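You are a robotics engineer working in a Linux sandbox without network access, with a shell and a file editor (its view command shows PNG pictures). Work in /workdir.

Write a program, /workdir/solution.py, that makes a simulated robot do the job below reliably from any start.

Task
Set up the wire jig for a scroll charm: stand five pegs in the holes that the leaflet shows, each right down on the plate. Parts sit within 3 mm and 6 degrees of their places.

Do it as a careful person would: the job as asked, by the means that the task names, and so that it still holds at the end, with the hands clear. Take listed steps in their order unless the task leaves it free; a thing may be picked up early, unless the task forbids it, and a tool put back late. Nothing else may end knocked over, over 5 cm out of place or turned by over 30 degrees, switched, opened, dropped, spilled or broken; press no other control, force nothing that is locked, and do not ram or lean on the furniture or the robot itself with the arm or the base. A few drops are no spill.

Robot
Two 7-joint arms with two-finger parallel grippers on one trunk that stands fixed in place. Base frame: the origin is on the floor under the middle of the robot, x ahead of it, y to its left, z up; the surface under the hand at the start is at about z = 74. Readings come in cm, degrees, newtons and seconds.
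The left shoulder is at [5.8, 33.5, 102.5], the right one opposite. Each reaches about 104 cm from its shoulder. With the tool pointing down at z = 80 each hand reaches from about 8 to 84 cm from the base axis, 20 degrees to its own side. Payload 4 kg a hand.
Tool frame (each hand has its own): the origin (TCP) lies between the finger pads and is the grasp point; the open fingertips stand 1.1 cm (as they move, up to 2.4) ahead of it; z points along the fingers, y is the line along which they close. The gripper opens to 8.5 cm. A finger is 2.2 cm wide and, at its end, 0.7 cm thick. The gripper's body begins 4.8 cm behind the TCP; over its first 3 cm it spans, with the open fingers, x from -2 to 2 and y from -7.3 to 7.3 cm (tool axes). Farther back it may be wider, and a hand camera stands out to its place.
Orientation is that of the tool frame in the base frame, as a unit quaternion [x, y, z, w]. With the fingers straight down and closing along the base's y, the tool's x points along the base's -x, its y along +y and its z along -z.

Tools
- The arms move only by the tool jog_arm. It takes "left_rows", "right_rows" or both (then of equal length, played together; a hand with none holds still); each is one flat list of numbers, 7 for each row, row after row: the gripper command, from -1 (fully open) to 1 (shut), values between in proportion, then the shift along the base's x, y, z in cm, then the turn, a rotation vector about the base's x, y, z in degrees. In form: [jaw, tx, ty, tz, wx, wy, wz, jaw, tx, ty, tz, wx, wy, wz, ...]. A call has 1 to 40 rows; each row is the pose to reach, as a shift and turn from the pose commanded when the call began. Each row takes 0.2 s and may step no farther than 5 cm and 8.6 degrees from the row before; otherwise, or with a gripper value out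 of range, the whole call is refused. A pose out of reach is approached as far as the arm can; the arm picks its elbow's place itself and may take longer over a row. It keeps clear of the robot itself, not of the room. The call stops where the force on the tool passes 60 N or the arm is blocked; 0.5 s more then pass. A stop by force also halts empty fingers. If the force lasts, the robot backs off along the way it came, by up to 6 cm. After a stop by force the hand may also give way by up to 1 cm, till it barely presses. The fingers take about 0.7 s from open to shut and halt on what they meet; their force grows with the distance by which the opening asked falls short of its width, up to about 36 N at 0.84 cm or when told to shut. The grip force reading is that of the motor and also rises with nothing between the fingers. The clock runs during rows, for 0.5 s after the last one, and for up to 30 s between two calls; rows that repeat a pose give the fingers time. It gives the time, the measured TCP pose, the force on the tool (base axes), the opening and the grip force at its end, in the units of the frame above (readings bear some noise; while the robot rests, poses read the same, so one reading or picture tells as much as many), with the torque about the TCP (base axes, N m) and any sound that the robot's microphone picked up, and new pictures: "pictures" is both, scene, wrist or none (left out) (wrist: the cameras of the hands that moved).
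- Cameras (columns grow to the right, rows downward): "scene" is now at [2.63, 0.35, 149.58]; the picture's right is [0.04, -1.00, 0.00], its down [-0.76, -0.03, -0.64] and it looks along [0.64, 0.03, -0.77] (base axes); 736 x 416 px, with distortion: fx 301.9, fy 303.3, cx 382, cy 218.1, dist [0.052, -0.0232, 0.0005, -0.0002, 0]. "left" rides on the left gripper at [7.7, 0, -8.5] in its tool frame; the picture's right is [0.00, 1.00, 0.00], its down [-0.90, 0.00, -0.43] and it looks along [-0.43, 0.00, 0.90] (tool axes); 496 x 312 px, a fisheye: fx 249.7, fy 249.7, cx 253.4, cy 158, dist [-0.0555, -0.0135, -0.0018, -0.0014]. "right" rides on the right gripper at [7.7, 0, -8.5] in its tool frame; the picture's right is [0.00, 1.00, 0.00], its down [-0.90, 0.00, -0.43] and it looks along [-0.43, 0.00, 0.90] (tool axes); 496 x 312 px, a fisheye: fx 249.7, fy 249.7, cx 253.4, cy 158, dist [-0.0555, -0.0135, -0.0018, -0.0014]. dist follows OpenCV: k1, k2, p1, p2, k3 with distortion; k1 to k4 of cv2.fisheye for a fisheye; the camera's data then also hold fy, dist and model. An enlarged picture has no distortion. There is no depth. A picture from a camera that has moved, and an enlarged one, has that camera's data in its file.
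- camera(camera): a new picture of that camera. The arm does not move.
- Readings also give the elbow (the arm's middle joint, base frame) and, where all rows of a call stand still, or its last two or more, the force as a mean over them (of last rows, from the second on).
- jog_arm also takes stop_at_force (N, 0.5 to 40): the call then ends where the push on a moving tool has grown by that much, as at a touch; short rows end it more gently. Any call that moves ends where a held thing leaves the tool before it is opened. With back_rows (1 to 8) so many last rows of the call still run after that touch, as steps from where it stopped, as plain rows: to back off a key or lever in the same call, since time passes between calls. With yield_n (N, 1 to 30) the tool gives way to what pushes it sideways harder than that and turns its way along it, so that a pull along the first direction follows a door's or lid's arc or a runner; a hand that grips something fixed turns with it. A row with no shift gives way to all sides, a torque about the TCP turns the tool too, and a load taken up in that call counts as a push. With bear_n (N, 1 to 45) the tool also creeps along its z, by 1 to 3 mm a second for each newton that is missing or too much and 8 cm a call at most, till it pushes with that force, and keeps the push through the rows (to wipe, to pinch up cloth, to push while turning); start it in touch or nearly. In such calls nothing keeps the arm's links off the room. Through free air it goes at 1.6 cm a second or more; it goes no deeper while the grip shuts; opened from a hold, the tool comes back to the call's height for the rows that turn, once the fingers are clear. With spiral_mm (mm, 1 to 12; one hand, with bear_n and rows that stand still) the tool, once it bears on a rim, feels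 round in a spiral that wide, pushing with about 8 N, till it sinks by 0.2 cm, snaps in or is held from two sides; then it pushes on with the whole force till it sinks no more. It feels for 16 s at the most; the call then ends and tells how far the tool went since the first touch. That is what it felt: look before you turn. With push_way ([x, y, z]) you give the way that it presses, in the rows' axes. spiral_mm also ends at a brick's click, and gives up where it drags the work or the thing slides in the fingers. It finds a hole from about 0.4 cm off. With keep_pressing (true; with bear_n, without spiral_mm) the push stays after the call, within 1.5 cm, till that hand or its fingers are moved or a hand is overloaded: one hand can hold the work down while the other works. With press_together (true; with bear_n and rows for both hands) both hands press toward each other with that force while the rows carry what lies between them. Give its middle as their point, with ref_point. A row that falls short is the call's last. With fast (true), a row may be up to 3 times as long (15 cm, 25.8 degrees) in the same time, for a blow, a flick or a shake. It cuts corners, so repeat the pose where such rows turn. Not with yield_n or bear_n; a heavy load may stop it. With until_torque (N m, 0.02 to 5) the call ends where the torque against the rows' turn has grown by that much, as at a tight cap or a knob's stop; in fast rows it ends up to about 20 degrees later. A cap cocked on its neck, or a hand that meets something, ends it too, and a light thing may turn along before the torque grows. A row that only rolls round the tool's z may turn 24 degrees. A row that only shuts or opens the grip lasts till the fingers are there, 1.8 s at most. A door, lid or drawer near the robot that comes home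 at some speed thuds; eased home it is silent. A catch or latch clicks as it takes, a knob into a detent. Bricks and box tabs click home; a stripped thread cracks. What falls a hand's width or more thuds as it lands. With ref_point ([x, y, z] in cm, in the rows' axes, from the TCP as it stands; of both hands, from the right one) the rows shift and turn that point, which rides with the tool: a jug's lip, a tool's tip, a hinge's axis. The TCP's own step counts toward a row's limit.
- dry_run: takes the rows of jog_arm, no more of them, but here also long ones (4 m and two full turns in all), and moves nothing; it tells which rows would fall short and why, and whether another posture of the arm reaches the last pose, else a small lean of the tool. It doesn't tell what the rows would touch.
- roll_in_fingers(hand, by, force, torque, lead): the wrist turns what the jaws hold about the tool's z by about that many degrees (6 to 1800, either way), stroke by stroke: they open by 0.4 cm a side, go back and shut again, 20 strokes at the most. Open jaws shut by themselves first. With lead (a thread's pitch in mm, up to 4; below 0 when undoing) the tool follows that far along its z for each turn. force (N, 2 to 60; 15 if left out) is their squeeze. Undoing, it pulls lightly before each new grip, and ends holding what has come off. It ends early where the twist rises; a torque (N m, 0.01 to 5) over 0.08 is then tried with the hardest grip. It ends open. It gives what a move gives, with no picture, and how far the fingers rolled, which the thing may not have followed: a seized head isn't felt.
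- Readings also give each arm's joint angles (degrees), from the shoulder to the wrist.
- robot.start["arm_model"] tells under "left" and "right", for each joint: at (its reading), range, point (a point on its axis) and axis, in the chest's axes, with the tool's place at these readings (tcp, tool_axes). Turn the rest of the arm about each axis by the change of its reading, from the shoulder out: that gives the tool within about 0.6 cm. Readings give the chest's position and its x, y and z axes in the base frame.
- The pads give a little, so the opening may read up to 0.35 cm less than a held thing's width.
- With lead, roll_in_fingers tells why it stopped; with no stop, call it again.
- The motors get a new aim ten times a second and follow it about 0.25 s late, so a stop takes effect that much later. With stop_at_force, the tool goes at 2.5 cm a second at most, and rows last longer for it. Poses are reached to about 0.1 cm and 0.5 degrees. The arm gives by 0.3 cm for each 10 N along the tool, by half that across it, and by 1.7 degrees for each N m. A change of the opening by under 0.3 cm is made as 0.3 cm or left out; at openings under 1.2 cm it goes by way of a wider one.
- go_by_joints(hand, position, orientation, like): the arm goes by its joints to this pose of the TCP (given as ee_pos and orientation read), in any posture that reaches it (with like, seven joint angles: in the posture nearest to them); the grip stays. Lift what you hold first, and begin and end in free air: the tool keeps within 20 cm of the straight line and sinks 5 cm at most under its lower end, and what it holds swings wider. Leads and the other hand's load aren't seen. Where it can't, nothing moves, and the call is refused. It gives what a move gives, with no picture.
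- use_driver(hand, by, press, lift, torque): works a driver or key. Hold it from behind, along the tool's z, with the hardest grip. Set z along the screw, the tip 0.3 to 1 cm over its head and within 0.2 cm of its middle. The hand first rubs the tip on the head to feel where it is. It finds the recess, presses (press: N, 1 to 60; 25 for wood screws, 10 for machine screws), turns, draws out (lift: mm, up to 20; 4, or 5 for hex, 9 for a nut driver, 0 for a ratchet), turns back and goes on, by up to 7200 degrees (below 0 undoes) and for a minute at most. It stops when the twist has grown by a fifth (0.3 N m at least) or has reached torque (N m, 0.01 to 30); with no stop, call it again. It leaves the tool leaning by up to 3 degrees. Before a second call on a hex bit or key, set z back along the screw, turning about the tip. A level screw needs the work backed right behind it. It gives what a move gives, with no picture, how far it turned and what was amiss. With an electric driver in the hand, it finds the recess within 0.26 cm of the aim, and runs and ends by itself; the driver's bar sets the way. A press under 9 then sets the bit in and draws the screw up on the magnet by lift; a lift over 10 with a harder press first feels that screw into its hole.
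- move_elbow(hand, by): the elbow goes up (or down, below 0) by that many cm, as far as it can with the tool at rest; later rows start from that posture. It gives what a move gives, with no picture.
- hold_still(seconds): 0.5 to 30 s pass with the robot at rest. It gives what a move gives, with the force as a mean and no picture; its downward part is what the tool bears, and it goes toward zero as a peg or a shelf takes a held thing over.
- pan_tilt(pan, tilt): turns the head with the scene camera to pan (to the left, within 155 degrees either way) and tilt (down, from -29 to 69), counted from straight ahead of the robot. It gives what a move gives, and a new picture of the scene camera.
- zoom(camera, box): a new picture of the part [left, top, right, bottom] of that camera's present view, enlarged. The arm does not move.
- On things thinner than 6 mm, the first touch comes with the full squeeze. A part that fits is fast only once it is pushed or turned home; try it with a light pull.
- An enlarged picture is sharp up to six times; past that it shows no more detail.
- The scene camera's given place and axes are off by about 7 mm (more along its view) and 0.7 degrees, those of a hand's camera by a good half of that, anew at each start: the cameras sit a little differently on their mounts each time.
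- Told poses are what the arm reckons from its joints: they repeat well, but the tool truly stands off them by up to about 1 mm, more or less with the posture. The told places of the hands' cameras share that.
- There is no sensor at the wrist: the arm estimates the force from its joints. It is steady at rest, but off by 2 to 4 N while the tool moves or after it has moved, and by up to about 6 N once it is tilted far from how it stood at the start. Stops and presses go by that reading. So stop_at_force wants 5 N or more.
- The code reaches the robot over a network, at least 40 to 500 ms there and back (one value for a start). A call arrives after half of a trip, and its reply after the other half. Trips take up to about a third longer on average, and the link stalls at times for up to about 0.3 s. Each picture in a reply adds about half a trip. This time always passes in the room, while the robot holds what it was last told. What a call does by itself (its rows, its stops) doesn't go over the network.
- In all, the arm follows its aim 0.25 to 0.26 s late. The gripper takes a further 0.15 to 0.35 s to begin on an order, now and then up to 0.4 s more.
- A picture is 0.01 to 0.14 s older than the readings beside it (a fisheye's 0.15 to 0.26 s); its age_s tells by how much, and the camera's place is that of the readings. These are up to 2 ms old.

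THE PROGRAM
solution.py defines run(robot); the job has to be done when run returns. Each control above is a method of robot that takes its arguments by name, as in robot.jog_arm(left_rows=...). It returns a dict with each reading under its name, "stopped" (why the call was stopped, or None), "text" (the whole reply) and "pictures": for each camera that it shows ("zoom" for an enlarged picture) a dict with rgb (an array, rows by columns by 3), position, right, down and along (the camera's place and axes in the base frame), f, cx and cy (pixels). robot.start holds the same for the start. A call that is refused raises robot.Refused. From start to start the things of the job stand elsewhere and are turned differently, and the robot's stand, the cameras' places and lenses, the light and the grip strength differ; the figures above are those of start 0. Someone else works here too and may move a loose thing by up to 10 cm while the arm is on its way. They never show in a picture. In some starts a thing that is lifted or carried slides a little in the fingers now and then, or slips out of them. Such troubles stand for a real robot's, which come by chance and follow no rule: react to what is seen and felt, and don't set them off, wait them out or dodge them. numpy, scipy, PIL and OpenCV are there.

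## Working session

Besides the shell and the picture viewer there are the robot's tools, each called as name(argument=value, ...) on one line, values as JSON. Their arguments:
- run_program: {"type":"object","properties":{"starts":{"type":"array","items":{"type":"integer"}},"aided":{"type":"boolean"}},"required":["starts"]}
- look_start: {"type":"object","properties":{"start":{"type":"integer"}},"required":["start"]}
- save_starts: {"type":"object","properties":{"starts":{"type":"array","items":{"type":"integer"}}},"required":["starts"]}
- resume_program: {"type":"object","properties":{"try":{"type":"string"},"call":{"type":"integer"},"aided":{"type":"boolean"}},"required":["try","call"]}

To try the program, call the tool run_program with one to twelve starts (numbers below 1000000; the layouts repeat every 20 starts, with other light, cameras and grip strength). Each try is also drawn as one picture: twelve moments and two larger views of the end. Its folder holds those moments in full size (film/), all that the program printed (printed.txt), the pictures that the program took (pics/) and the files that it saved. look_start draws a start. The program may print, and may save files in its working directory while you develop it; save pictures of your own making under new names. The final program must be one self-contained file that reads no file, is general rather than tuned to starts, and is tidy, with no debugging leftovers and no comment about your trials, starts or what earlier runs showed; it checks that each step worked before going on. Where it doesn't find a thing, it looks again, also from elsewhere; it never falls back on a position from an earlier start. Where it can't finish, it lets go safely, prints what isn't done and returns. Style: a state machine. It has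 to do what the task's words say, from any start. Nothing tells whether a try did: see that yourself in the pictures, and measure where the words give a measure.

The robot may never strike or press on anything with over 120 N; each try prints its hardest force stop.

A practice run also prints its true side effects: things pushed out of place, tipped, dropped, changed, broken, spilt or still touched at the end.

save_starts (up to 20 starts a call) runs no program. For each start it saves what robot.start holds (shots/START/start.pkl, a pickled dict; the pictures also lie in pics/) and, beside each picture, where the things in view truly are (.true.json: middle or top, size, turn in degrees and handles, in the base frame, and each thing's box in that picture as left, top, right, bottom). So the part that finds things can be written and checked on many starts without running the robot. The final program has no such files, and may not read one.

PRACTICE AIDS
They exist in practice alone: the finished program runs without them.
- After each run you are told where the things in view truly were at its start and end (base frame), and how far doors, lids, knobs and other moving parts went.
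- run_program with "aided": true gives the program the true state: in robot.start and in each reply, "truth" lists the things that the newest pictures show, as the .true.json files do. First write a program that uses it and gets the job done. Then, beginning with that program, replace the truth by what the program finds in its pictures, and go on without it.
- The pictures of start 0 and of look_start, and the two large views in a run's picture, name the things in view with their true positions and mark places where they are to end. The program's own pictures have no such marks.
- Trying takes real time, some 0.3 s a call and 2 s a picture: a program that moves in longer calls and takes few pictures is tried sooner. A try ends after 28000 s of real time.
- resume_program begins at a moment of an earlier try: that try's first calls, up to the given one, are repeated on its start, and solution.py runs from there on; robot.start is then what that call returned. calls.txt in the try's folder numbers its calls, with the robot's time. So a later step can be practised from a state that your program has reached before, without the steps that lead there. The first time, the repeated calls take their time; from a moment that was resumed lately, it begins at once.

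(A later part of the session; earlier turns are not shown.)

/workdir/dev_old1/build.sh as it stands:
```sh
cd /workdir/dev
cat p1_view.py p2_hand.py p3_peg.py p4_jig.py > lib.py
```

```bash
cd /workdir/dev; ls; cat build.sh; wc -l p*.py; cat p1_view.py p2_hand.py
```

```text
build.sh
clean_solution.py
collect.py
data.pkl
dbg.py
dev_solution.py
drop.py
ds.py
ev.sh
fits.py
lib.py
mkdata.py
old_job.py
p0_head.py
p1_view.py
p2_hand.py
p3_peg.py
p4_jig.py
p5_room.py
p6_job.py
res.py
t1.py
t10.py
t11.py
t12.py
t13.py
t14.py
t15.py
t2.py
t3.py
t4.py
t5.py
t6.py
t7.py
t8.py
t9.py
util.py
x1.py
x2.py
x3.py
x4.py
x5.py
x6.py
x7.py
cd /workdir/dev
cat p1_view.py p2_hand.py p3_peg.py p4_jig.py p5_room.py > lib.py
cat lib.py dbg.py p6_job.py > dev_solution.py
cat p0_head.py lib.py p6_job.py | grep -v '#DBG' > clean_solution.py
    0 p0_head.py
  193 p1_view.py
  194 p2_hand.py
  302 p3_peg.py
  152 p4_jig.py
  129 p5_room.py
  372 p6_job.py
 1342 total
from functools import lru_cache

import cv2
import numpy as np
from numpy.lib.stride_tricks import sliding_window_view
from scipy.optimize import least_squares
from scipy.spatial import cKDTree
from scipy.spatial.transform import Rotation

UP = np.array([0.0, 0.0, 1.0])
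TABLE = 74.0
GRID, PEG_COUNT = 5, 5
NODES = np.array([(col, row) for row in range(GRID) for col in range(GRID)], float)


def unit(v):
    v = np.asarray(v, float)
    return v / np.linalg.norm(v, axis=-1, keepdims=True)


def wrap(degrees):
    return (degrees + 180) % 360 - 180


def heading_of(v):
    return float(np.degrees(np.arctan2(v[1], v[0])))


def turn(vector_deg):
    return Rotation.from_rotvec(np.radians(vector_deg)).as_matrix()


def turn_between(a, b):
    """Rotation vector (degrees, base axes) that takes the axes a to the axes b."""
    return np.degrees(Rotation.from_matrix(b @ a.T).as_rotvec())


class View:
    """A picture with its camera; `mount` corrects the camera's told place and axes."""

    def __init__(self, picture, mount=None):
        self.rgb = np.asarray(picture["rgb"])
        self.fx, self.fy = picture["f"], picture.get("fy", picture["f"])
        self.cx, self.cy = picture["cx"], picture["cy"]
        self.model, self.dist = picture.get("model"), picture.get("dist")
        axes = np.array([picture["right"], picture["down"], picture["along"]], float).T
        self.told_axes = Rotation.from_matrix(axes).as_matrix()
        self.told_place = np.array(picture["position"], float)
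        self.remount(np.zeros(6) if mount is None else mount)

    def remount(self, mount):
        self.place = self.told_place + self.told_axes @ mount[:3]
        self.axes = self.told_axes @ turn(mount[3:])

    def project(self, points):
        c = (np.asarray(points, float) - self.place) @ self.axes
        if self.model == "fisheye":
            r = np.maximum(np.hypot(c[..., 0], c[..., 1]), 1e-9)
            a = np.minimum(np.arctan2(r, c[..., 2]), 1.35)
            k = self.dist
            gain = a * (1 + k[0] * a**2 + k[1] * a**4 + k[2] * a**6 + k[3] * a**8) / r
            x, y = c[..., 0] * gain, c[..., 1] * gain
        else:
            depth = np.maximum(c[..., 2], 1e-3)
            x, y = c[..., 0] / depth, c[..., 1] / depth
            if self.model:
                k1, k2, p1, p2, k3 = self.dist
                s = np.minimum(x * x + y * y, 2.5)
                gain = 1 + k1 * s + k2 * s**2 + k3 * s**3
                x, y = (x * gain + 2 * p1 * x * y + p2 * (s + 2 * x * x),
                        y * gain + p1 * (s + 2 * y * y) + 2 * p2 * x * y)
        return np.stack([self.cx + self.fx * x, self.cy + self.fy * y], -1)

    def rays(self, pixels):
        p = np.asarray(pixels, float)
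        xy = np.stack([(p[..., 0] - self.cx) / self.fx, (p[..., 1] - self.cy) / self.fy], -1)
        if self.model:
            undo = cv2.fisheye.undistortPoints if self.model == "fisheye" else cv2.undistortPoints
            xy = undo(xy.reshape(-1, 1, 2), np.eye(3), np.array(self.dist, float)).reshape(xy.shape)
        return unit(np.concatenate([xy, np.ones_like(xy[..., :1])], -1) @ self.axes.T)

    def on_level(self, pixels, z):
        rays = self.rays(pixels)
        return self.place + rays * ((z - self.place[2]) / np.minimum(rays[..., 2:], -1e-3))

    def scale(self, point):
        """Pixels per cm at a point."""
        return self.fx / max((np.asarray(point) - self.place) @ self.axes[:, 2], 1.0)

    def holds(self, pixels, margin=0):
        h, w = self.rgb.shape[:2]
        p = np.asarray(pixels)
        return ((p[..., 0] >= margin) & (p[..., 0] <= w - 1 - margin)
                & (p[..., 1] >= margin) & (p[..., 1] <= h - 1 - margin))


def sample(image, pixels):
    """Interpolated picture values at an array of pixel places."""
    p = np.asarray(pixels, np.float32)
    maps = p if p.ndim == 3 else p.reshape(1, -1, 2)
    out = cv2.remap(np.asarray(image, np.float32), maps, None, cv2.INTER_LINEAR,
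                    borderMode=cv2.BORDER_REPLICATE)
    return out.reshape(p.shape[:-1] + image.shape[2:])


def disc(radius):
    size = 2 * max(int(round(radius)), 1) + 1
    return cv2.getStructuringElement(cv2.MORPH_ELLIPSE, (size, size))


def warp(homography, points):
    p = np.asarray(points, float)
    return cv2.perspectiveTransform(p.reshape(-1, 1, 2), homography).reshape(p.shape)


def dark_dots(rgb, radius):
    """Middles of small, solid, dark ellipses of roughly this radius in pixels."""
    grey = cv2.GaussianBlur(rgb.astype(np.float32).mean(2), (0, 0), max(0.15 * radius, 0.6))
    size = 2 * int(1.9 * radius + 1) + 1
    ground = cv2.morphologyEx(grey, cv2.MORPH_CLOSE, np.ones((size, size), np.uint8))
    depth = 1 - grey / np.maximum(ground, 1)
    count, labels, stats, _ = cv2.connectedComponentsWithStats((depth > 0.25).astype(np.uint8))
    dots = []
    for i in range(1, count):
        x, y, w, h, area = stats[i]
        if not 0.5 * radius**2 < area < 9 * radius**2 or max(w, h) > 4 * radius + 2:
            continue
        if x < 2 or y < 2 or x + w > rgb.shape[1] - 2 or y + h > rgb.shape[0] - 2:
            continue
        rows, cols = np.nonzero(labels[y:y + h, x:x + w] == i)
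        spread = np.linalg.eigvalsh(np.cov(np.stack([cols, rows]), bias=True) + np.eye(2) / 12)
        if area < 0.92 * 4 * np.pi * np.sqrt(spread.prod()) or spread[1] > 12 * spread[0]:
            continue
        weight = depth[y + rows, x + cols]
        weight = np.minimum(weight, 0.7 * weight.max()) - 0.24
        if weight.min() > 0:
            dots.append([x + np.average(cols, weights=weight), y + np.average(rows, weights=weight)])
    return np.array(dots).reshape(-1, 2)


def lattices(dots, least):
    """Homographies from (column, row) to pixels of the 5 x 5 grids among the dots."""
    found, used = [], np.zeros(len(dots), bool)
    if len(dots) < least:
        return found
    tree = cKDTree(dots)
    span = np.array([(i, j) for i in range(-4, 5) for j in range(-4, 5)], float)
    for seed in range(len(dots)):
        if used[seed]:
            continue
        steps = dots[tree.query(dots[seed], 5)[1][1:]] - dots[seed]
        a = steps[0]
        across = [s for s in steps[1:] if abs(unit(s) @ unit(a)) < 0.5]
        if not across:
            continue
        b = across[0]
        if a[0] * b[1] - a[1] * b[0] > 0:
            a, b = b, a
        fit = np.array([[a[0], b[0], dots[seed, 0]], [a[1], b[1], dots[seed, 1]], [0, 0, 1]])
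        step = np.linalg.norm(steps[0])
        for reach, slack in ((1, 0.18), (2, 0.18), (3, 0.14), (4, 0.1), (4, 0.06)):
            nodes = span[np.abs(span).max(1) <= reach]
            miss, index = tree.query(warp(fit, nodes))
            nodes, index = nodes[miss < slack * step], index[miss < slack * step]
            fit = cv2.findHomography(nodes, dots[index])[0] if len(nodes) >= 6 else None
            if fit is None:
                break
        if fit is None:
            continue
        inside = [((nodes >= low) & (nodes < low + GRID)).all(1) for low in NODES - 4]
        counts = np.sum(inside, 1)
        best = int(counts.argmax())
        if counts[best] >= least and (counts == counts[best]).sum() == 1:
            used[index] = True
            found.append(cv2.findHomography(nodes[inside[best]] - NODES[best] + 4, dots[index[inside[best]]])[0])
    return found


def marked_lattices(rgb, radii, least):
    """Grids with a red corner mark, numbered so that hole A1 is next to the mark."""
    quarter = np.array([[0, -1, GRID - 1], [1, 0, 0], [0, 0, 1]], float)
    patch = np.mgrid[-1.1:-0.5:7j, -1.1:-0.5:7j].reshape(2, -1).T
    found = []
    for radius in radii:
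        for fit in lattices(dark_dots(rgb, radius), least):
            turns = [fit @ np.linalg.matrix_power(quarter, k) for k in range(4)]
            colours = [sample(rgb, warp(t, patch)) + 1 for t in turns]
            red = [np.mean(c[:, 0] > 1.9 * c[:, 1:].max(1)) for c in colours]
            fit = turns[int(np.argmax(red))]
            known = any(np.abs(warp(fit, NODES) - warp(f, NODES)).max() < 5 for f in found)
            if max(red) > 0.15 and not known:
                found.append(fit)
    return found


HIGH = 83.3  # At this height of the TCP, the hand and a held peg pass over all pegs.
POSTURE = [-57, 20, -57, 101, 18, 69, 155]  # A parked arm, elbow up and out, with room in every joint.


def tool_axes(yaw, lean):
    """Fingers down, leaning `lean` degrees away from the camera's side, turned by `yaw`."""
    return turn([0, 0, yaw]) @ turn([0, -lean, 0]) @ np.diag([-1.0, 1.0, -1.0])


def fingertip(gap):
    """How far the fingertips stand ahead of the TCP at this opening."""
    return float(np.interp(gap, [0, 3, 5, 7, 8.5], [2.4, 2.35, 2.1, 1.65, 1.1]))


@lru_cache
def hand_points(gap, spare):
    """Points all over the gripper, its camera and the wrist, in the tool frame, as it opens from gap by spare."""
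    inner, outer, tip = gap / 2, (gap + spare) / 2, fingertip(gap)
    parts = [((-1.1, inner, tip - 3.7), (1.1, outer + 0.7, tip), 0.6),
             ((-0.8, outer + 1.0, tip - 4.0), (0.8, outer + 1.3, tip - 0.6), 0.8),
             ((-1.5, inner, tip - 5.4), (1.5, outer + 3.0, tip - 3.9), 1.5),
             ((-2.0, 0.0, -8.0), (2.0, outer + 4.4, -4.8), 1.7),
             ((-5.5, 0.0, -12.0), (9.0, 1.6, -7.9), 1.7),
             ((-3.8, 0.0, -16.0), (3.8, 3.2, -10.0), 2.0)]
    half = np.concatenate([np.reshape(np.meshgrid(*[np.linspace(a, b, int(np.ceil((b - a) / step)) + 1)
                                                    for a, b in zip(low, high)]), (3, -1)).T
                           for low, high, step in parts])
    return np.concatenate([half, half * [1, -1, 1]])


def zoom_on(robot, camera, view, point, half_wide, half_high):
    """An enlarged picture that reaches so many cm to each side of a point."""
    h, w = view.rgb.shape[:2]
    half = np.array([half_wide, half_high]) * view.fx / np.linalg.norm(point - view.place)
    half = np.clip(half, 15, [w / 2 - 1, h / 2 - 1])
    middle = np.clip(view.project(point), half, np.array([w - 1, h - 1]) - half)
    box = [int(round(v)) for v in (*(middle - half), *(middle + half))]
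    return robot.zoom(camera=camera, box=box)["pictures"]["zoom"]


class Head:
    """The scene camera."""

    def __init__(self, robot):
        self.robot = robot
        self.mount = np.zeros(6)

    def aim(self, pan, tilt):
        self.lens = View(self.robot.pan_tilt(pan=pan, tilt=tilt)["pictures"]["scene"])
        self.light = table_light(self.lens)

    def zoom(self, point, half):
        return View(zoom_on(self.robot, "scene", self.lens, point, half, 0.56 * half), self.mount)


class Hand:
    """One arm with its gripper and camera. `grip` is the held peg in the tool frame."""

    def __init__(self, robot, name):
        self.robot, self.name = robot, name
        self.side = 1 if name == "left" else -1
        self.jaw, self.grip, self.jig = -1.0, None, None
        self.mount, self.centre = np.zeros(6), np.zeros(3)
        self.note(robot.start)
        self.lens = View(robot.start["pictures"][name])
        self.light = table_light(self.lens)
        self.eye = (self.lens.told_place - self.place) @ self.axes
        self.eye_axes = self.axes.T @ self.lens.told_axes

    def note(self, reply):
        self.axes = Rotation.from_quat(reply[self.name + "_orientation"]).as_matrix()
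        self.place = reply[self.name + "_ee_pos"] + self.axes @ self.centre
        self.joints = np.array(reply[self.name + "_joint angles"], float)
        self.gap = reply[self.name + "_finger_gap"]
        self.stopped = reply.get("stopped")
        if self.stopped: print('   stop', self.name, self.place, self.gap, self.stopped[:110])  #DBG

    def jog(self, rows, **options):
        flat = [float(v) for row in rows for v in row]
        self.note(self.robot.jog_arm(**{self.name + "_rows": flat}, **options))
        return not self.stopped

    def row(self, place, axes):
        return np.array([*(place - self.place), *turn_between(self.axes, axes)])

    def move(self, place, axes=None, step=3.0, **options):
        """Go along a straight line, starting and ending gently; False if the move was stopped."""
        whole = self.row(place, self.axes if axes is None else axes)
        count = 1.3 * max(np.linalg.norm(whole[:3]) / step, np.linalg.norm(whole[3:]) / 7.5, 0.5)
        t = np.linspace(0, 1, min(int(np.ceil(count)), 39) + 1)[1:]
        shares = [*(0.5 * t + 0.5 * t * t * (3 - 2 * t)), 1.0]
        return self.jog([[self.jaw, *(share * whole)] for share in shares], **options)

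    def rise(self, by, step=1.5):
        return self.move(self.place + by * UP, step=step)

    def go_high(self):
        if self.place[2] < HIGH - 0.2:
            self.rise(HIGH - self.place[2])

    def set_gap(self, gap):
        self.jaw = float(np.clip(1 - gap / 4.25, -1, 1))
        self.jog([[self.jaw, 0, 0, 0, 0, 0, 0]] * 2)

    def yaw_of(self, axes):
        """The yaw of a tool's axes, counted so that the wrist need not pass its stop."""
        return wrap(heading_of(axes[:, 1]) - 90 - 128 * self.side) + 128 * self.side

    def route(self, place, axes):
        """Poses that lead over everything on the table to a pose; big turns are made near the robot."""
        start, end = self.yaw_of(self.axes), self.yaw_of(axes)
        poses = [(np.maximum(self.place, [-np.inf, -np.inf, HIGH]), self.axes)]
        if abs(end - start) > 70:
            near = np.array([57, 18 * self.side, HIGH + (0.5 if self.grip else 5)])
            poses += [(near, tool_axes(yaw, 0)) for yaw in np.linspace(start, end, int(abs(end - start) // 110) + 2)]
        return poses + [(np.maximum(place, [-np.inf, -np.inf, HIGH]), axes), (np.asarray(place, float), axes)]

    def travel(self, place, axes):
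        """Follow the route to a pose; False if the hand was stopped."""
        for waypoint, way_axes in self.route(place, axes):
            there = np.abs(self.row(waypoint, way_axes)) < [0.2, 0.2, 0.2, 0.8, 0.8, 0.8]
            if not there.all() and not self.move(waypoint, way_axes):
                return False
        return True

    def reaches(self, place, axes):
        """Whether the arm can follow the route to a pose."""
        rows, last = [], np.zeros(3)
        for pose in self.route(place, axes):
            shift, spin = np.split(self.row(*pose), 2)
            last = min(spin, spin - 360 * unit(spin + 1e-9), key=lambda s: np.linalg.norm(s - last))
            rows += [self.jaw, *map(float, shift), *map(float, last)]
        try:
            text = self.robot.dry_run(**{self.name + "_rows": rows})["text"]
        except self.robot.Refused as e:
            print('   dry refused', e)  #DBG
            return False
        if "fall short" in text: print(f'   dry {self.name} yaw {self.yaw_of(axes):.0f} lean {np.degrees(np.arctan2(-axes[2, 0], -axes[2, 2])):.0f}', place, text[27:200])  #DBG
        return "fall short" not in text

    def park(self):
        """Stand aside in the usual posture, out of the other hand's way and the head's view."""
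        place, axes = np.array([42.0, 42.0 * self.side, 100.0]), tool_axes(20 * self.side, 0)
        if np.linalg.norm(self.place - place) < 2:
            return
        if not self.travel(place, axes):
            self.rise(8)
            self.travel(place, axes)
        if np.abs(self.joints - POSTURE).max() > 45 and self.place[2] > 95:
            print('   posture', self.name, self.joints)  #DBG
            try:
                self.note(self.robot.go_by_joints(hand=self.name, position=place.tolist(), like=POSTURE,
                                                  orientation=Rotation.from_matrix(axes).as_quat().tolist()))
            except self.robot.Refused:
                print(f"The {self.name} arm works on in the posture that it has.")

    def face(self, point, yaw, lean, distance):
        """Bring the camera this far from a point, looking at it."""
        axes = tool_axes(yaw, lean)
        self.go_high()
        self.jaw = -1.0
        self.travel(point - axes @ (self.eye + distance * self.eye_axes[:, 2]), axes)

    def seen(self, picture):
        """A view of this hand's camera. Its place is steadier than the readings, so take the pose from it."""
        view = View(picture, self.mount)
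        self.axes = view.told_axes @ self.eye_axes.T
        self.place = view.told_place - self.axes @ self.eye
        return view

    def look(self):
        return self.seen(self.robot.camera(camera=self.name)["pictures"][self.name])

    def zoom(self, point, half):
        self.lens.told_place = self.place + self.axes @ self.eye
        self.lens.told_axes = self.axes @ self.eye_axes
        self.lens.remount(self.mount)
        return self.seen(zoom_on(self.robot, self.name, self.lens, point, half, half))

    def picture(self, colour, point, half):
        """A close picture for fitting a peg, which leaves out what the fingers hide."""
        view = self.zoom(point, half)
        return PegPicture(view, colour, self.light, (self.place, self.axes, self.gap))

    def held(self):
        return self.grip.out_of(self.place, self.axes)

    def recentre(self, off):
        """The camera sees the middle between the fingers this far along the tool's y: count from there."""
        shift = np.array([0, off, 0])
        self.centre, self.eye, self.place = self.centre + shift, self.eye - shift, self.place + self.axes @ shift
        self.grip.foot -= shift
```

```bash
cd /workdir/dev; cat p3_peg.py
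```

```text
# The kit's pegs: diameter in cm and hue in degrees.
KIT = {"red": (3.0, 0), "purple": (2.7, 272), "blue": (2.4, 217), "green": (2.0, 125),
       "yellow": (1.6, 47), "black": (1.3, None)}
BODY, CHAMFER, SEAT = 1.96, 0.1, 0.04
PIN, PIN_RADIUS, TAPER, TIP_RADIUS = 1.06, 0.23, 0.12, 0.11
TABLE_TINT = np.array([1.0, 0.97, 0.85])

# How far, in cm, the rounds of a fit search for edges.
COARSE, FINE = (0.4, 0.3, 0.2, 0.12, 0.08, 0.05, 0.04), (0.15, 0.1, 0.06, 0.04, 0.04)


def hsv_of(rgb, light):
    """Hue, saturation and value in an even light; `light` is the table's colour in the picture."""
    even = np.asarray(rgb, np.float32) * np.float32(TABLE_TINT / light)
    return np.moveaxis(cv2.cvtColor(even.reshape(1, -1, 3), cv2.COLOR_RGB2HSV).reshape(even.shape), -1, 0)


def likeness(rgb, colour, light):
    """0 to 1 for each pixel: how much it looks like the peg of this colour."""
    hue, sat, value = hsv_of(rgb, light)

    def ramp(x, zero, one):
        return np.clip((x - zero) / (one - zero), 0, 1)

    if colour == "black":
        return ramp(value, 0.52, 0.26) * ramp(sat * value, 0.16, 0.1)
    off = np.abs(wrap(hue - KIT[colour][1]))
    if colour == "yellow":
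        return ramp(off, 11, 6) * ramp(sat, 0.42, 0.62)
    wide = {"red": 18, "green": 45}.get(colour, 28)
    return ramp(off, wide, 0.6 * wide) * ramp(sat, 0.2, 0.4) * ramp(sat * value, 0.02, 0.06)


def table_light(view):
    """The colour of the bright, pale surface that fills much of a wide picture."""
    pixels = view.rgb[::3, ::3].reshape(-1, 3).astype(float)
    top = pixels.max(1)
    pale = pixels[(pixels.min(1) > 0.6 * top) & (top > 0.7 * np.percentile(top, 85))]
    return np.maximum(np.median(pale if len(pale) > 50 else pixels, 0), 20)


class Peg:
    """A peg's pose: `foot` is the middle of its body's underside, `axis` points to its top."""

    def __init__(self, colour, foot, axis=UP):
        self.colour, self.radius = colour, 0.498 * KIT[colour][0]
        self.foot, self.axis = np.array(foot, float), unit(axis)
        self.score = self.fill = self.pin = 0.0

    def at(self, height):
        return self.foot + height * self.axis

    def tilt(self):
        return np.degrees(np.arccos(np.clip(self.axis[2], -1, 1)))

    def flipped(self):
        """The peg with the same body and the pin at its other end."""
        return Peg(self.colour, self.at(BODY), -self.axis)

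    def shifted(self, by):
        return Peg(self.colour, self.foot + by, self.axis)

    def into(self, place, axes):
        return Peg(self.colour, (self.foot - place) @ axes, self.axis @ axes)

    def out_of(self, place, axes):
        return Peg(self.colour, place + axes @ self.foot, axes @ self.axis)

    def across(self):
        a = unit(np.cross(self.axis, np.eye(3)[np.abs(self.axis).argmin()]))
        return a, np.cross(self.axis, a)

    def rings(self, rims):
        a, b = self.across()
        t = np.linspace(0, 2 * np.pi, 24, endpoint=False)[:, None]
        return np.concatenate([self.at(height) + radius * (np.cos(t) * a + np.sin(t) * b) for height, radius in rims])

    def surface(self):
        return self.rings([(h, self.radius) for h in np.linspace(0, BODY, 7)]
                          + [(h, PIN_RADIUS) for h in np.linspace(-PIN, -0.2, 4)])

    def outline(self, view):
        """Convex outline of the body in a picture."""
        points = self.rings([(0, self.radius), (BODY - CHAMFER, self.radius), (BODY, self.radius - CHAMFER)])
        return cv2.convexHull(view.project(points).astype(np.float32))

    def edges(self, eye, with_pin):
        """Visible edge points, their directions, and their kind: 1 outline, 0 crease, 2 pin."""
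        a, b = self.across()
        r, slope = self.radius, np.degrees(np.arctan2(PIN_RADIUS - TIP_RADIUS, TAPER))
        rims = [(0, r, -90, 0, 56, 1), (BODY - CHAMFER, r, 0, 45, 56, 1), (BODY, r - CHAMFER, 45, 90, 56, 1)]
        walls = [(0.1, BODY - CHAMFER - 0.1, r, 10, 1)]
        if with_pin:
            rims += [(-PIN, TIP_RADIUS, -90, -slope, 14, 2), (TAPER - PIN, PIN_RADIUS, -slope, 0, 14, 2)]
            walls += [(TAPER - PIN, -0.05, PIN_RADIUS, 7, 2)]
        points, ways, kinds = [], [], []
        for height, radius, below, above, count, kind in rims:
            t = np.linspace(0, 2 * np.pi, count, endpoint=False)[:, None]
            out = np.cos(t) * a + np.sin(t) * b
            p = self.at(height) + radius * out
            sight = unit(eye - p)
            lower, upper = [np.sum((np.cos(e) * out + np.sin(e) * self.axis) * sight, 1) > 0
                            for e in np.radians([below, above])]
            keep = (lower ^ upper) if kind == 2 else (lower | upper)
            points.append(p[keep])
            ways.append(np.cross(self.axis, out)[keep])
            kinds.append(np.where(lower & upper, 0, kind)[keep])
        toward = eye - self.foot
        toward = toward - (toward @ self.axis) * self.axis
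        far = np.linalg.norm(toward)
        for low, high, radius, count, kind in walls:
            for side in (-1, 1) if far > 1.5 * r else ():
                c = radius / far
                out = c * toward / far + side * np.sqrt(1 - c * c) * np.cross(self.axis, toward / far)
                points.append(self.at(np.linspace(low, high, count)[:, None]) + radius * out)
                ways.append(np.tile(self.axis, (count, 1)))
                kinds.append(np.full(count, kind))
        points, ways, kinds = map(np.concatenate, (points, ways, kinds))
        line = points[:, None] + unit(eye - points)[:, None] * np.arange(0.05, 4, 0.08)[:, None] - self.foot
        height = line @ self.axis
        inside = (height > 0) & (height < BODY) & (np.sum(line**2, -1) - height**2 < (r + 0.03)**2)
        keep = ~((kinds == 2) & inside.any(1))
        return points[keep], ways[keep], kinds[keep]


class PegPicture:
    """A view made ready for finding the edges of the peg of one colour."""

    def __init__(self, view, colour, light, fingers):
        self.view, self.fingers = view, fingers
        self.light = light  #DBG
        smooth = cv2.GaussianBlur(view.rgb.astype(np.float32), (0, 0), 1.0)
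        self.like = likeness(smooth, colour, light)
        self.layers = np.dstack([smooth, self.like])

    def hidden(self, points):
        """Whether the line of sight to each point passes through a finger or close by it."""
        place, axes, gap = self.fingers
        line = points[:, None] + unit(points - self.view.place)[:, None] * np.arange(-14, 2, 0.1)[:, None]
        x, y, z = np.moveaxis((line - place) @ axes, -1, 0)
        return ((np.abs(x) < 1.15) & (np.abs(np.abs(y) - gap / 2 - 0.37) < 0.43) & (z < fingertip(gap) + 0.05)).any(1)

    def stencil(self, peg, shrink):
        """Weights that set the inside of the peg's outline against a band round it, and their corner pixel."""
        outline, cm = peg.outline(self.view)[:, 0] / shrink, self.view.scale(peg.foot) / shrink
        corner = np.floor(outline.min(0) - 0.3 * cm - 1).astype(int)
        inside = np.zeros(np.ceil(outline.max(0) + 0.3 * cm + 2 - corner).astype(int)[::-1], np.uint8)
        cv2.fillConvexPoly(inside, np.round((outline - corner) * 16).astype(np.int32), 1, shift=4)
        away = cv2.distanceTransform(1 - inside, cv2.DIST_L2, 3) / cm
        band = (away > 0.05) & (away < 0.3)
        return np.float32(inside / inside.sum() - 0.5 * band / max(band.sum(), 1)), corner

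    def filled(self, peg):
        """How much more the inside of the peg's outline has its colour than a band round it."""
        if np.linalg.norm(peg.foot - self.view.place) < 6 or not self.view.holds(self.view.project(peg.at(BODY / 2))):
            return 0.0
        weights, corner = self.stencil(peg, 2)
        return float(np.sum(weights * sample(self.like, 2 * (corner + np.indices(weights.shape[::-1]).T))))

    def best_place(self, peg):
        """The peg moved across the line of sight to where its outline best covers its colour."""
        weights, corner = self.stencil(peg, 4)
        cover = cv2.filter2D(cv2.blur(self.like, (3, 3))[::4, ::4], -1, weights, anchor=(0, 0),
                             borderType=cv2.BORDER_CONSTANT)
        middle = peg.at(BODY / 2)
        _, fill, _, best = cv2.minMaxLoc(cover)
        ray = self.view.rays(self.view.project(middle) + 4 * (best - corner))
        peg = peg.shifted(self.view.place + ray * np.linalg.norm(middle - self.view.place) - middle)
        peg.fill = fill
        return peg

    def match(self, peg, with_pin, reach):
        """Edge points of the model, their normals, and the edges found within `reach` cm."""
        points, ways, kinds = peg.edges(self.view.place, with_pin)
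        pixels = self.view.project(points)
        keep = self.view.holds(pixels, 4) & ~self.hidden(points)
        points, ways, kinds, pixels = points[keep], ways[keep], kinds[keep], pixels[keep]
        if len(points) < 8:
            return None
        along = unit(self.view.project(points + 0.01 * ways) - pixels + 1e-9)
        normals = along[:, ::-1] * [1, -1]
        outward = np.sum(normals * (pixels - self.view.project(peg.at(BODY / 2))), 1)
        normals *= np.where(outward < 0, -1, 1)[:, None]
        span = max(int(reach * self.view.scale(peg.foot)), 2)
        deep = max(int(0.16 * self.view.scale(peg.foot)), 4)
        steps = np.arange(-span - deep, span + 4)
        lines = pixels[:, None] + normals[:, None] * steps[:, None]
        profile = sum(sample(self.layers, lines + k * along[:, None]) for k in (-1.5, 0, 1.5)) / 3
        inner = sliding_window_view(profile[:, :-6, 3], deep - 2, axis=1).min(2)
        profile, steps = profile[:, deep - 3:], steps[deep - 3:]
        outer = profile[:, 6:, 3]
        change = np.linalg.norm(profile[:, 4:-2, :3] - profile[:, 2:-4, :3], axis=2)
        contrast = change / (profile[:, 3:-3, :3].mean(2) + 25)
        rim = (kinds == 1)[:, None]
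        gain = np.where(rim, 0.3 + 0.7 * inner * (1 - 0.6 * outer), 1.0)
        gain = np.where((kinds == 0)[:, None], 0.2 + 0.8 * np.maximum(inner, outer), gain)
        worth = np.sqrt(np.minimum(contrast, 0.3)) * gain * np.exp(-0.5 * (steps[3:-3] / span)**2)
        worth[:, 1:-1] *= (change[:, 1:-1] >= change[:, :-2]) & (change[:, 1:-1] >= change[:, 2:])
        best = worth[:, 1:-1].argmax(1) + 1
        line = np.arange(len(best))
        left, mid, right = (change[line, best + k] for k in (-1, 0, 1))
        offset = steps[3:-3][best] + np.clip(0.5 * (left - right) / np.minimum(left - 2 * mid + right, -1e-6), -1, 1)
        weight = np.clip((contrast[line, best] - 0.04) / 0.16, 0, 1) * gain[line, best] * (worth[line, best] > 0)
        return points, normals, pixels, offset, weight * np.where(kinds == 0, 0.6, 1.0), kinds


def fit_peg(start, pictures, with_pin, give, reaches):
    """Fit a peg to its edges. `give` is the doubt about the start: cm along x, y, z, and degrees."""
    peg = Peg(start.colour, start.foot, start.axis)
    firm = 1 / np.array([*give[:3], *np.radians([give[3]] * 2)])
    for reach in reaches:
        a, b = peg.across()
        pivot = peg.at(BODY / 2)
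        leaned = np.cross(start.axis, peg.axis)
        drift = np.array([*(pivot - start.at(BODY / 2)), leaned @ a, leaned @ b])
        rows, misses, weights, slacks, pins = [], [], [], [], []
        for picture in pictures:
            found = picture.match(peg, with_pin, reach)
            if found is None:
                continue
            points, normals, pixels, offset, weight, kinds = found
            moves = [*np.eye(3), np.cross(a, points - pivot), np.cross(b, points - pivot)]
            rows.append(np.stack([np.sum((picture.view.project(points + 1e-3 * m) - pixels) * normals, 1) / 1e-3
                                  for m in moves], 1))
            misses.append(offset)
            weights.append(weight)
            pins.append(kinds == 2)
            slacks.append(np.full(len(offset), max(0.25 * reach * picture.view.scale(peg.foot), 0.6)))
        if not rows:
            return peg
        rows, misses, weights, slacks, pins = map(np.concatenate, (rows, misses, weights, slacks, pins))
        step = np.zeros(5)
        for widen in (3, 2, 1, 1, 1):
            trust = weights / (1 + ((misses - rows @ step) / (widen * slacks))**2) / (3 * slacks)**2
            step = np.linalg.solve(rows.T @ (rows * trust[:, None]) + np.diag(firm**2),
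                                   rows.T @ (misses * trust) - firm**2 * drift)
        axis = unit(peg.axis + np.cross(step[3] * a + step[4] * b, peg.axis))
        peg = Peg(peg.colour, pivot + step[:3] - axis * BODY / 2, axis)
    support = weights * np.exp(-0.5 * ((misses - rows @ step) / (1.5 * slacks))**2)
    peg.score = support[~pins].sum() / max((~pins).sum(), 40)
    peg.pin = (support[pins] - 0.2).sum() / max(pins.sum(), 16)
    peg.fill = min(picture.filled(peg) for picture in pictures)
    return peg


def blobs(mask):
    """Middle and area of each connected part of a mask."""
    count, _, stats, middles = cv2.connectedComponentsWithStats(mask.astype(np.uint8))
    return [(middles[i], stats[i, cv2.CC_STAT_AREA]) for i in range(1, count)]


def peg_spots(view, colour, light, level):
    """Places at this height where the picture has a patch of the peg's colour and size."""
    like = likeness(cv2.GaussianBlur(view.rgb.astype(np.float32), (0, 0), 0.8), colour, light)
    h, w = like.shape
    width = KIT[colour][0]
    scale = view.fx / np.linalg.norm(view.on_level([w / 2, h / 2], level) - view.place)
    mask = cv2.morphologyEx((like > 0.5).astype(np.uint8), cv2.MORPH_OPEN, disc(0.16 * width * scale))
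    spots = []
    for middle, area in blobs(mask):
        spot = view.on_level(middle, level)
        pixels = view.fx / np.linalg.norm(spot - view.place) if view.model == "fisheye" else view.scale(spot)
        share = area / pixels**2 / (0.8 * width * BODY + 0.45 * width**2)
        if 0.3 < share < 1.9 and 30 < spot[0] < 90 and abs(spot[1]) < 60:
            spots.append(spot)
    return spots


def merit(peg):
    """How well a fit explains its pictures. The pin of an upright peg may be in a hole, so it need not show."""
    return peg.score * peg.fill + 0.25 * (max(peg.pin, 0) if peg.tilt() < 8 else peg.pin)


def credible(peg):
    return peg.score > 0.22 and peg.fill > 0.4


def either_way(peg, pictures):
    """The fit with the pin at the end where the pictures show it."""
    return max((fit_peg(start, pictures, True, (0.3, 0.3, 0.3, 4), FINE) for start in (peg, peg.flipped())), key=merit)


def identify(colour, middle, picture):
    """The best fit of a peg that stands, leans or lies somewhere near this middle."""
    axes = [turn([0, 0, heading]) @ turn([0, tilt, 0]) @ UP
            for tilt, step in ((0, 360), (22, 60), (43, 30), (66, 24), (90, 15))
            for heading in range(0, 180 if tilt == 90 else 360, step)]
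    starts = [picture.best_place(Peg(colour, middle - axis * BODY / 2, axis)) for axis in axes]
    starts = starts[:1] + sorted(starts[1:], key=lambda peg: -peg.fill)[:9]
    fits = [fit_peg(start, [picture], False, (1.5, 1.5, 1.5, 15), COARSE) for start in starts]
    return max((either_way(peg, [picture]) for peg in sorted(fits, key=merit)[-4:]), key=merit)


def seated(colour, hole, picture):
    """Whether the picture shows the peg standing in this hole, down on the plate."""
    starts = [Peg(colour, hole + height * UP) for height in (SEAT, 0.35, 0.7, PIN)]
    peg = max((fit_peg(start, [picture], False, (0.03, 0.03, 0.5, 1.5), FINE) for start in starts), key=merit)
    off = peg.foot - hole
    print(f'   seated? {colour}', off, f'tilt {peg.tilt():.1f} score {peg.score:.2f} fill {peg.fill:.2f}')  #DBG
    return credible(peg) and np.linalg.norm(off[:2]) < 0.15 and abs(off[2]) < 0.2 and peg.tilt() < 4
```

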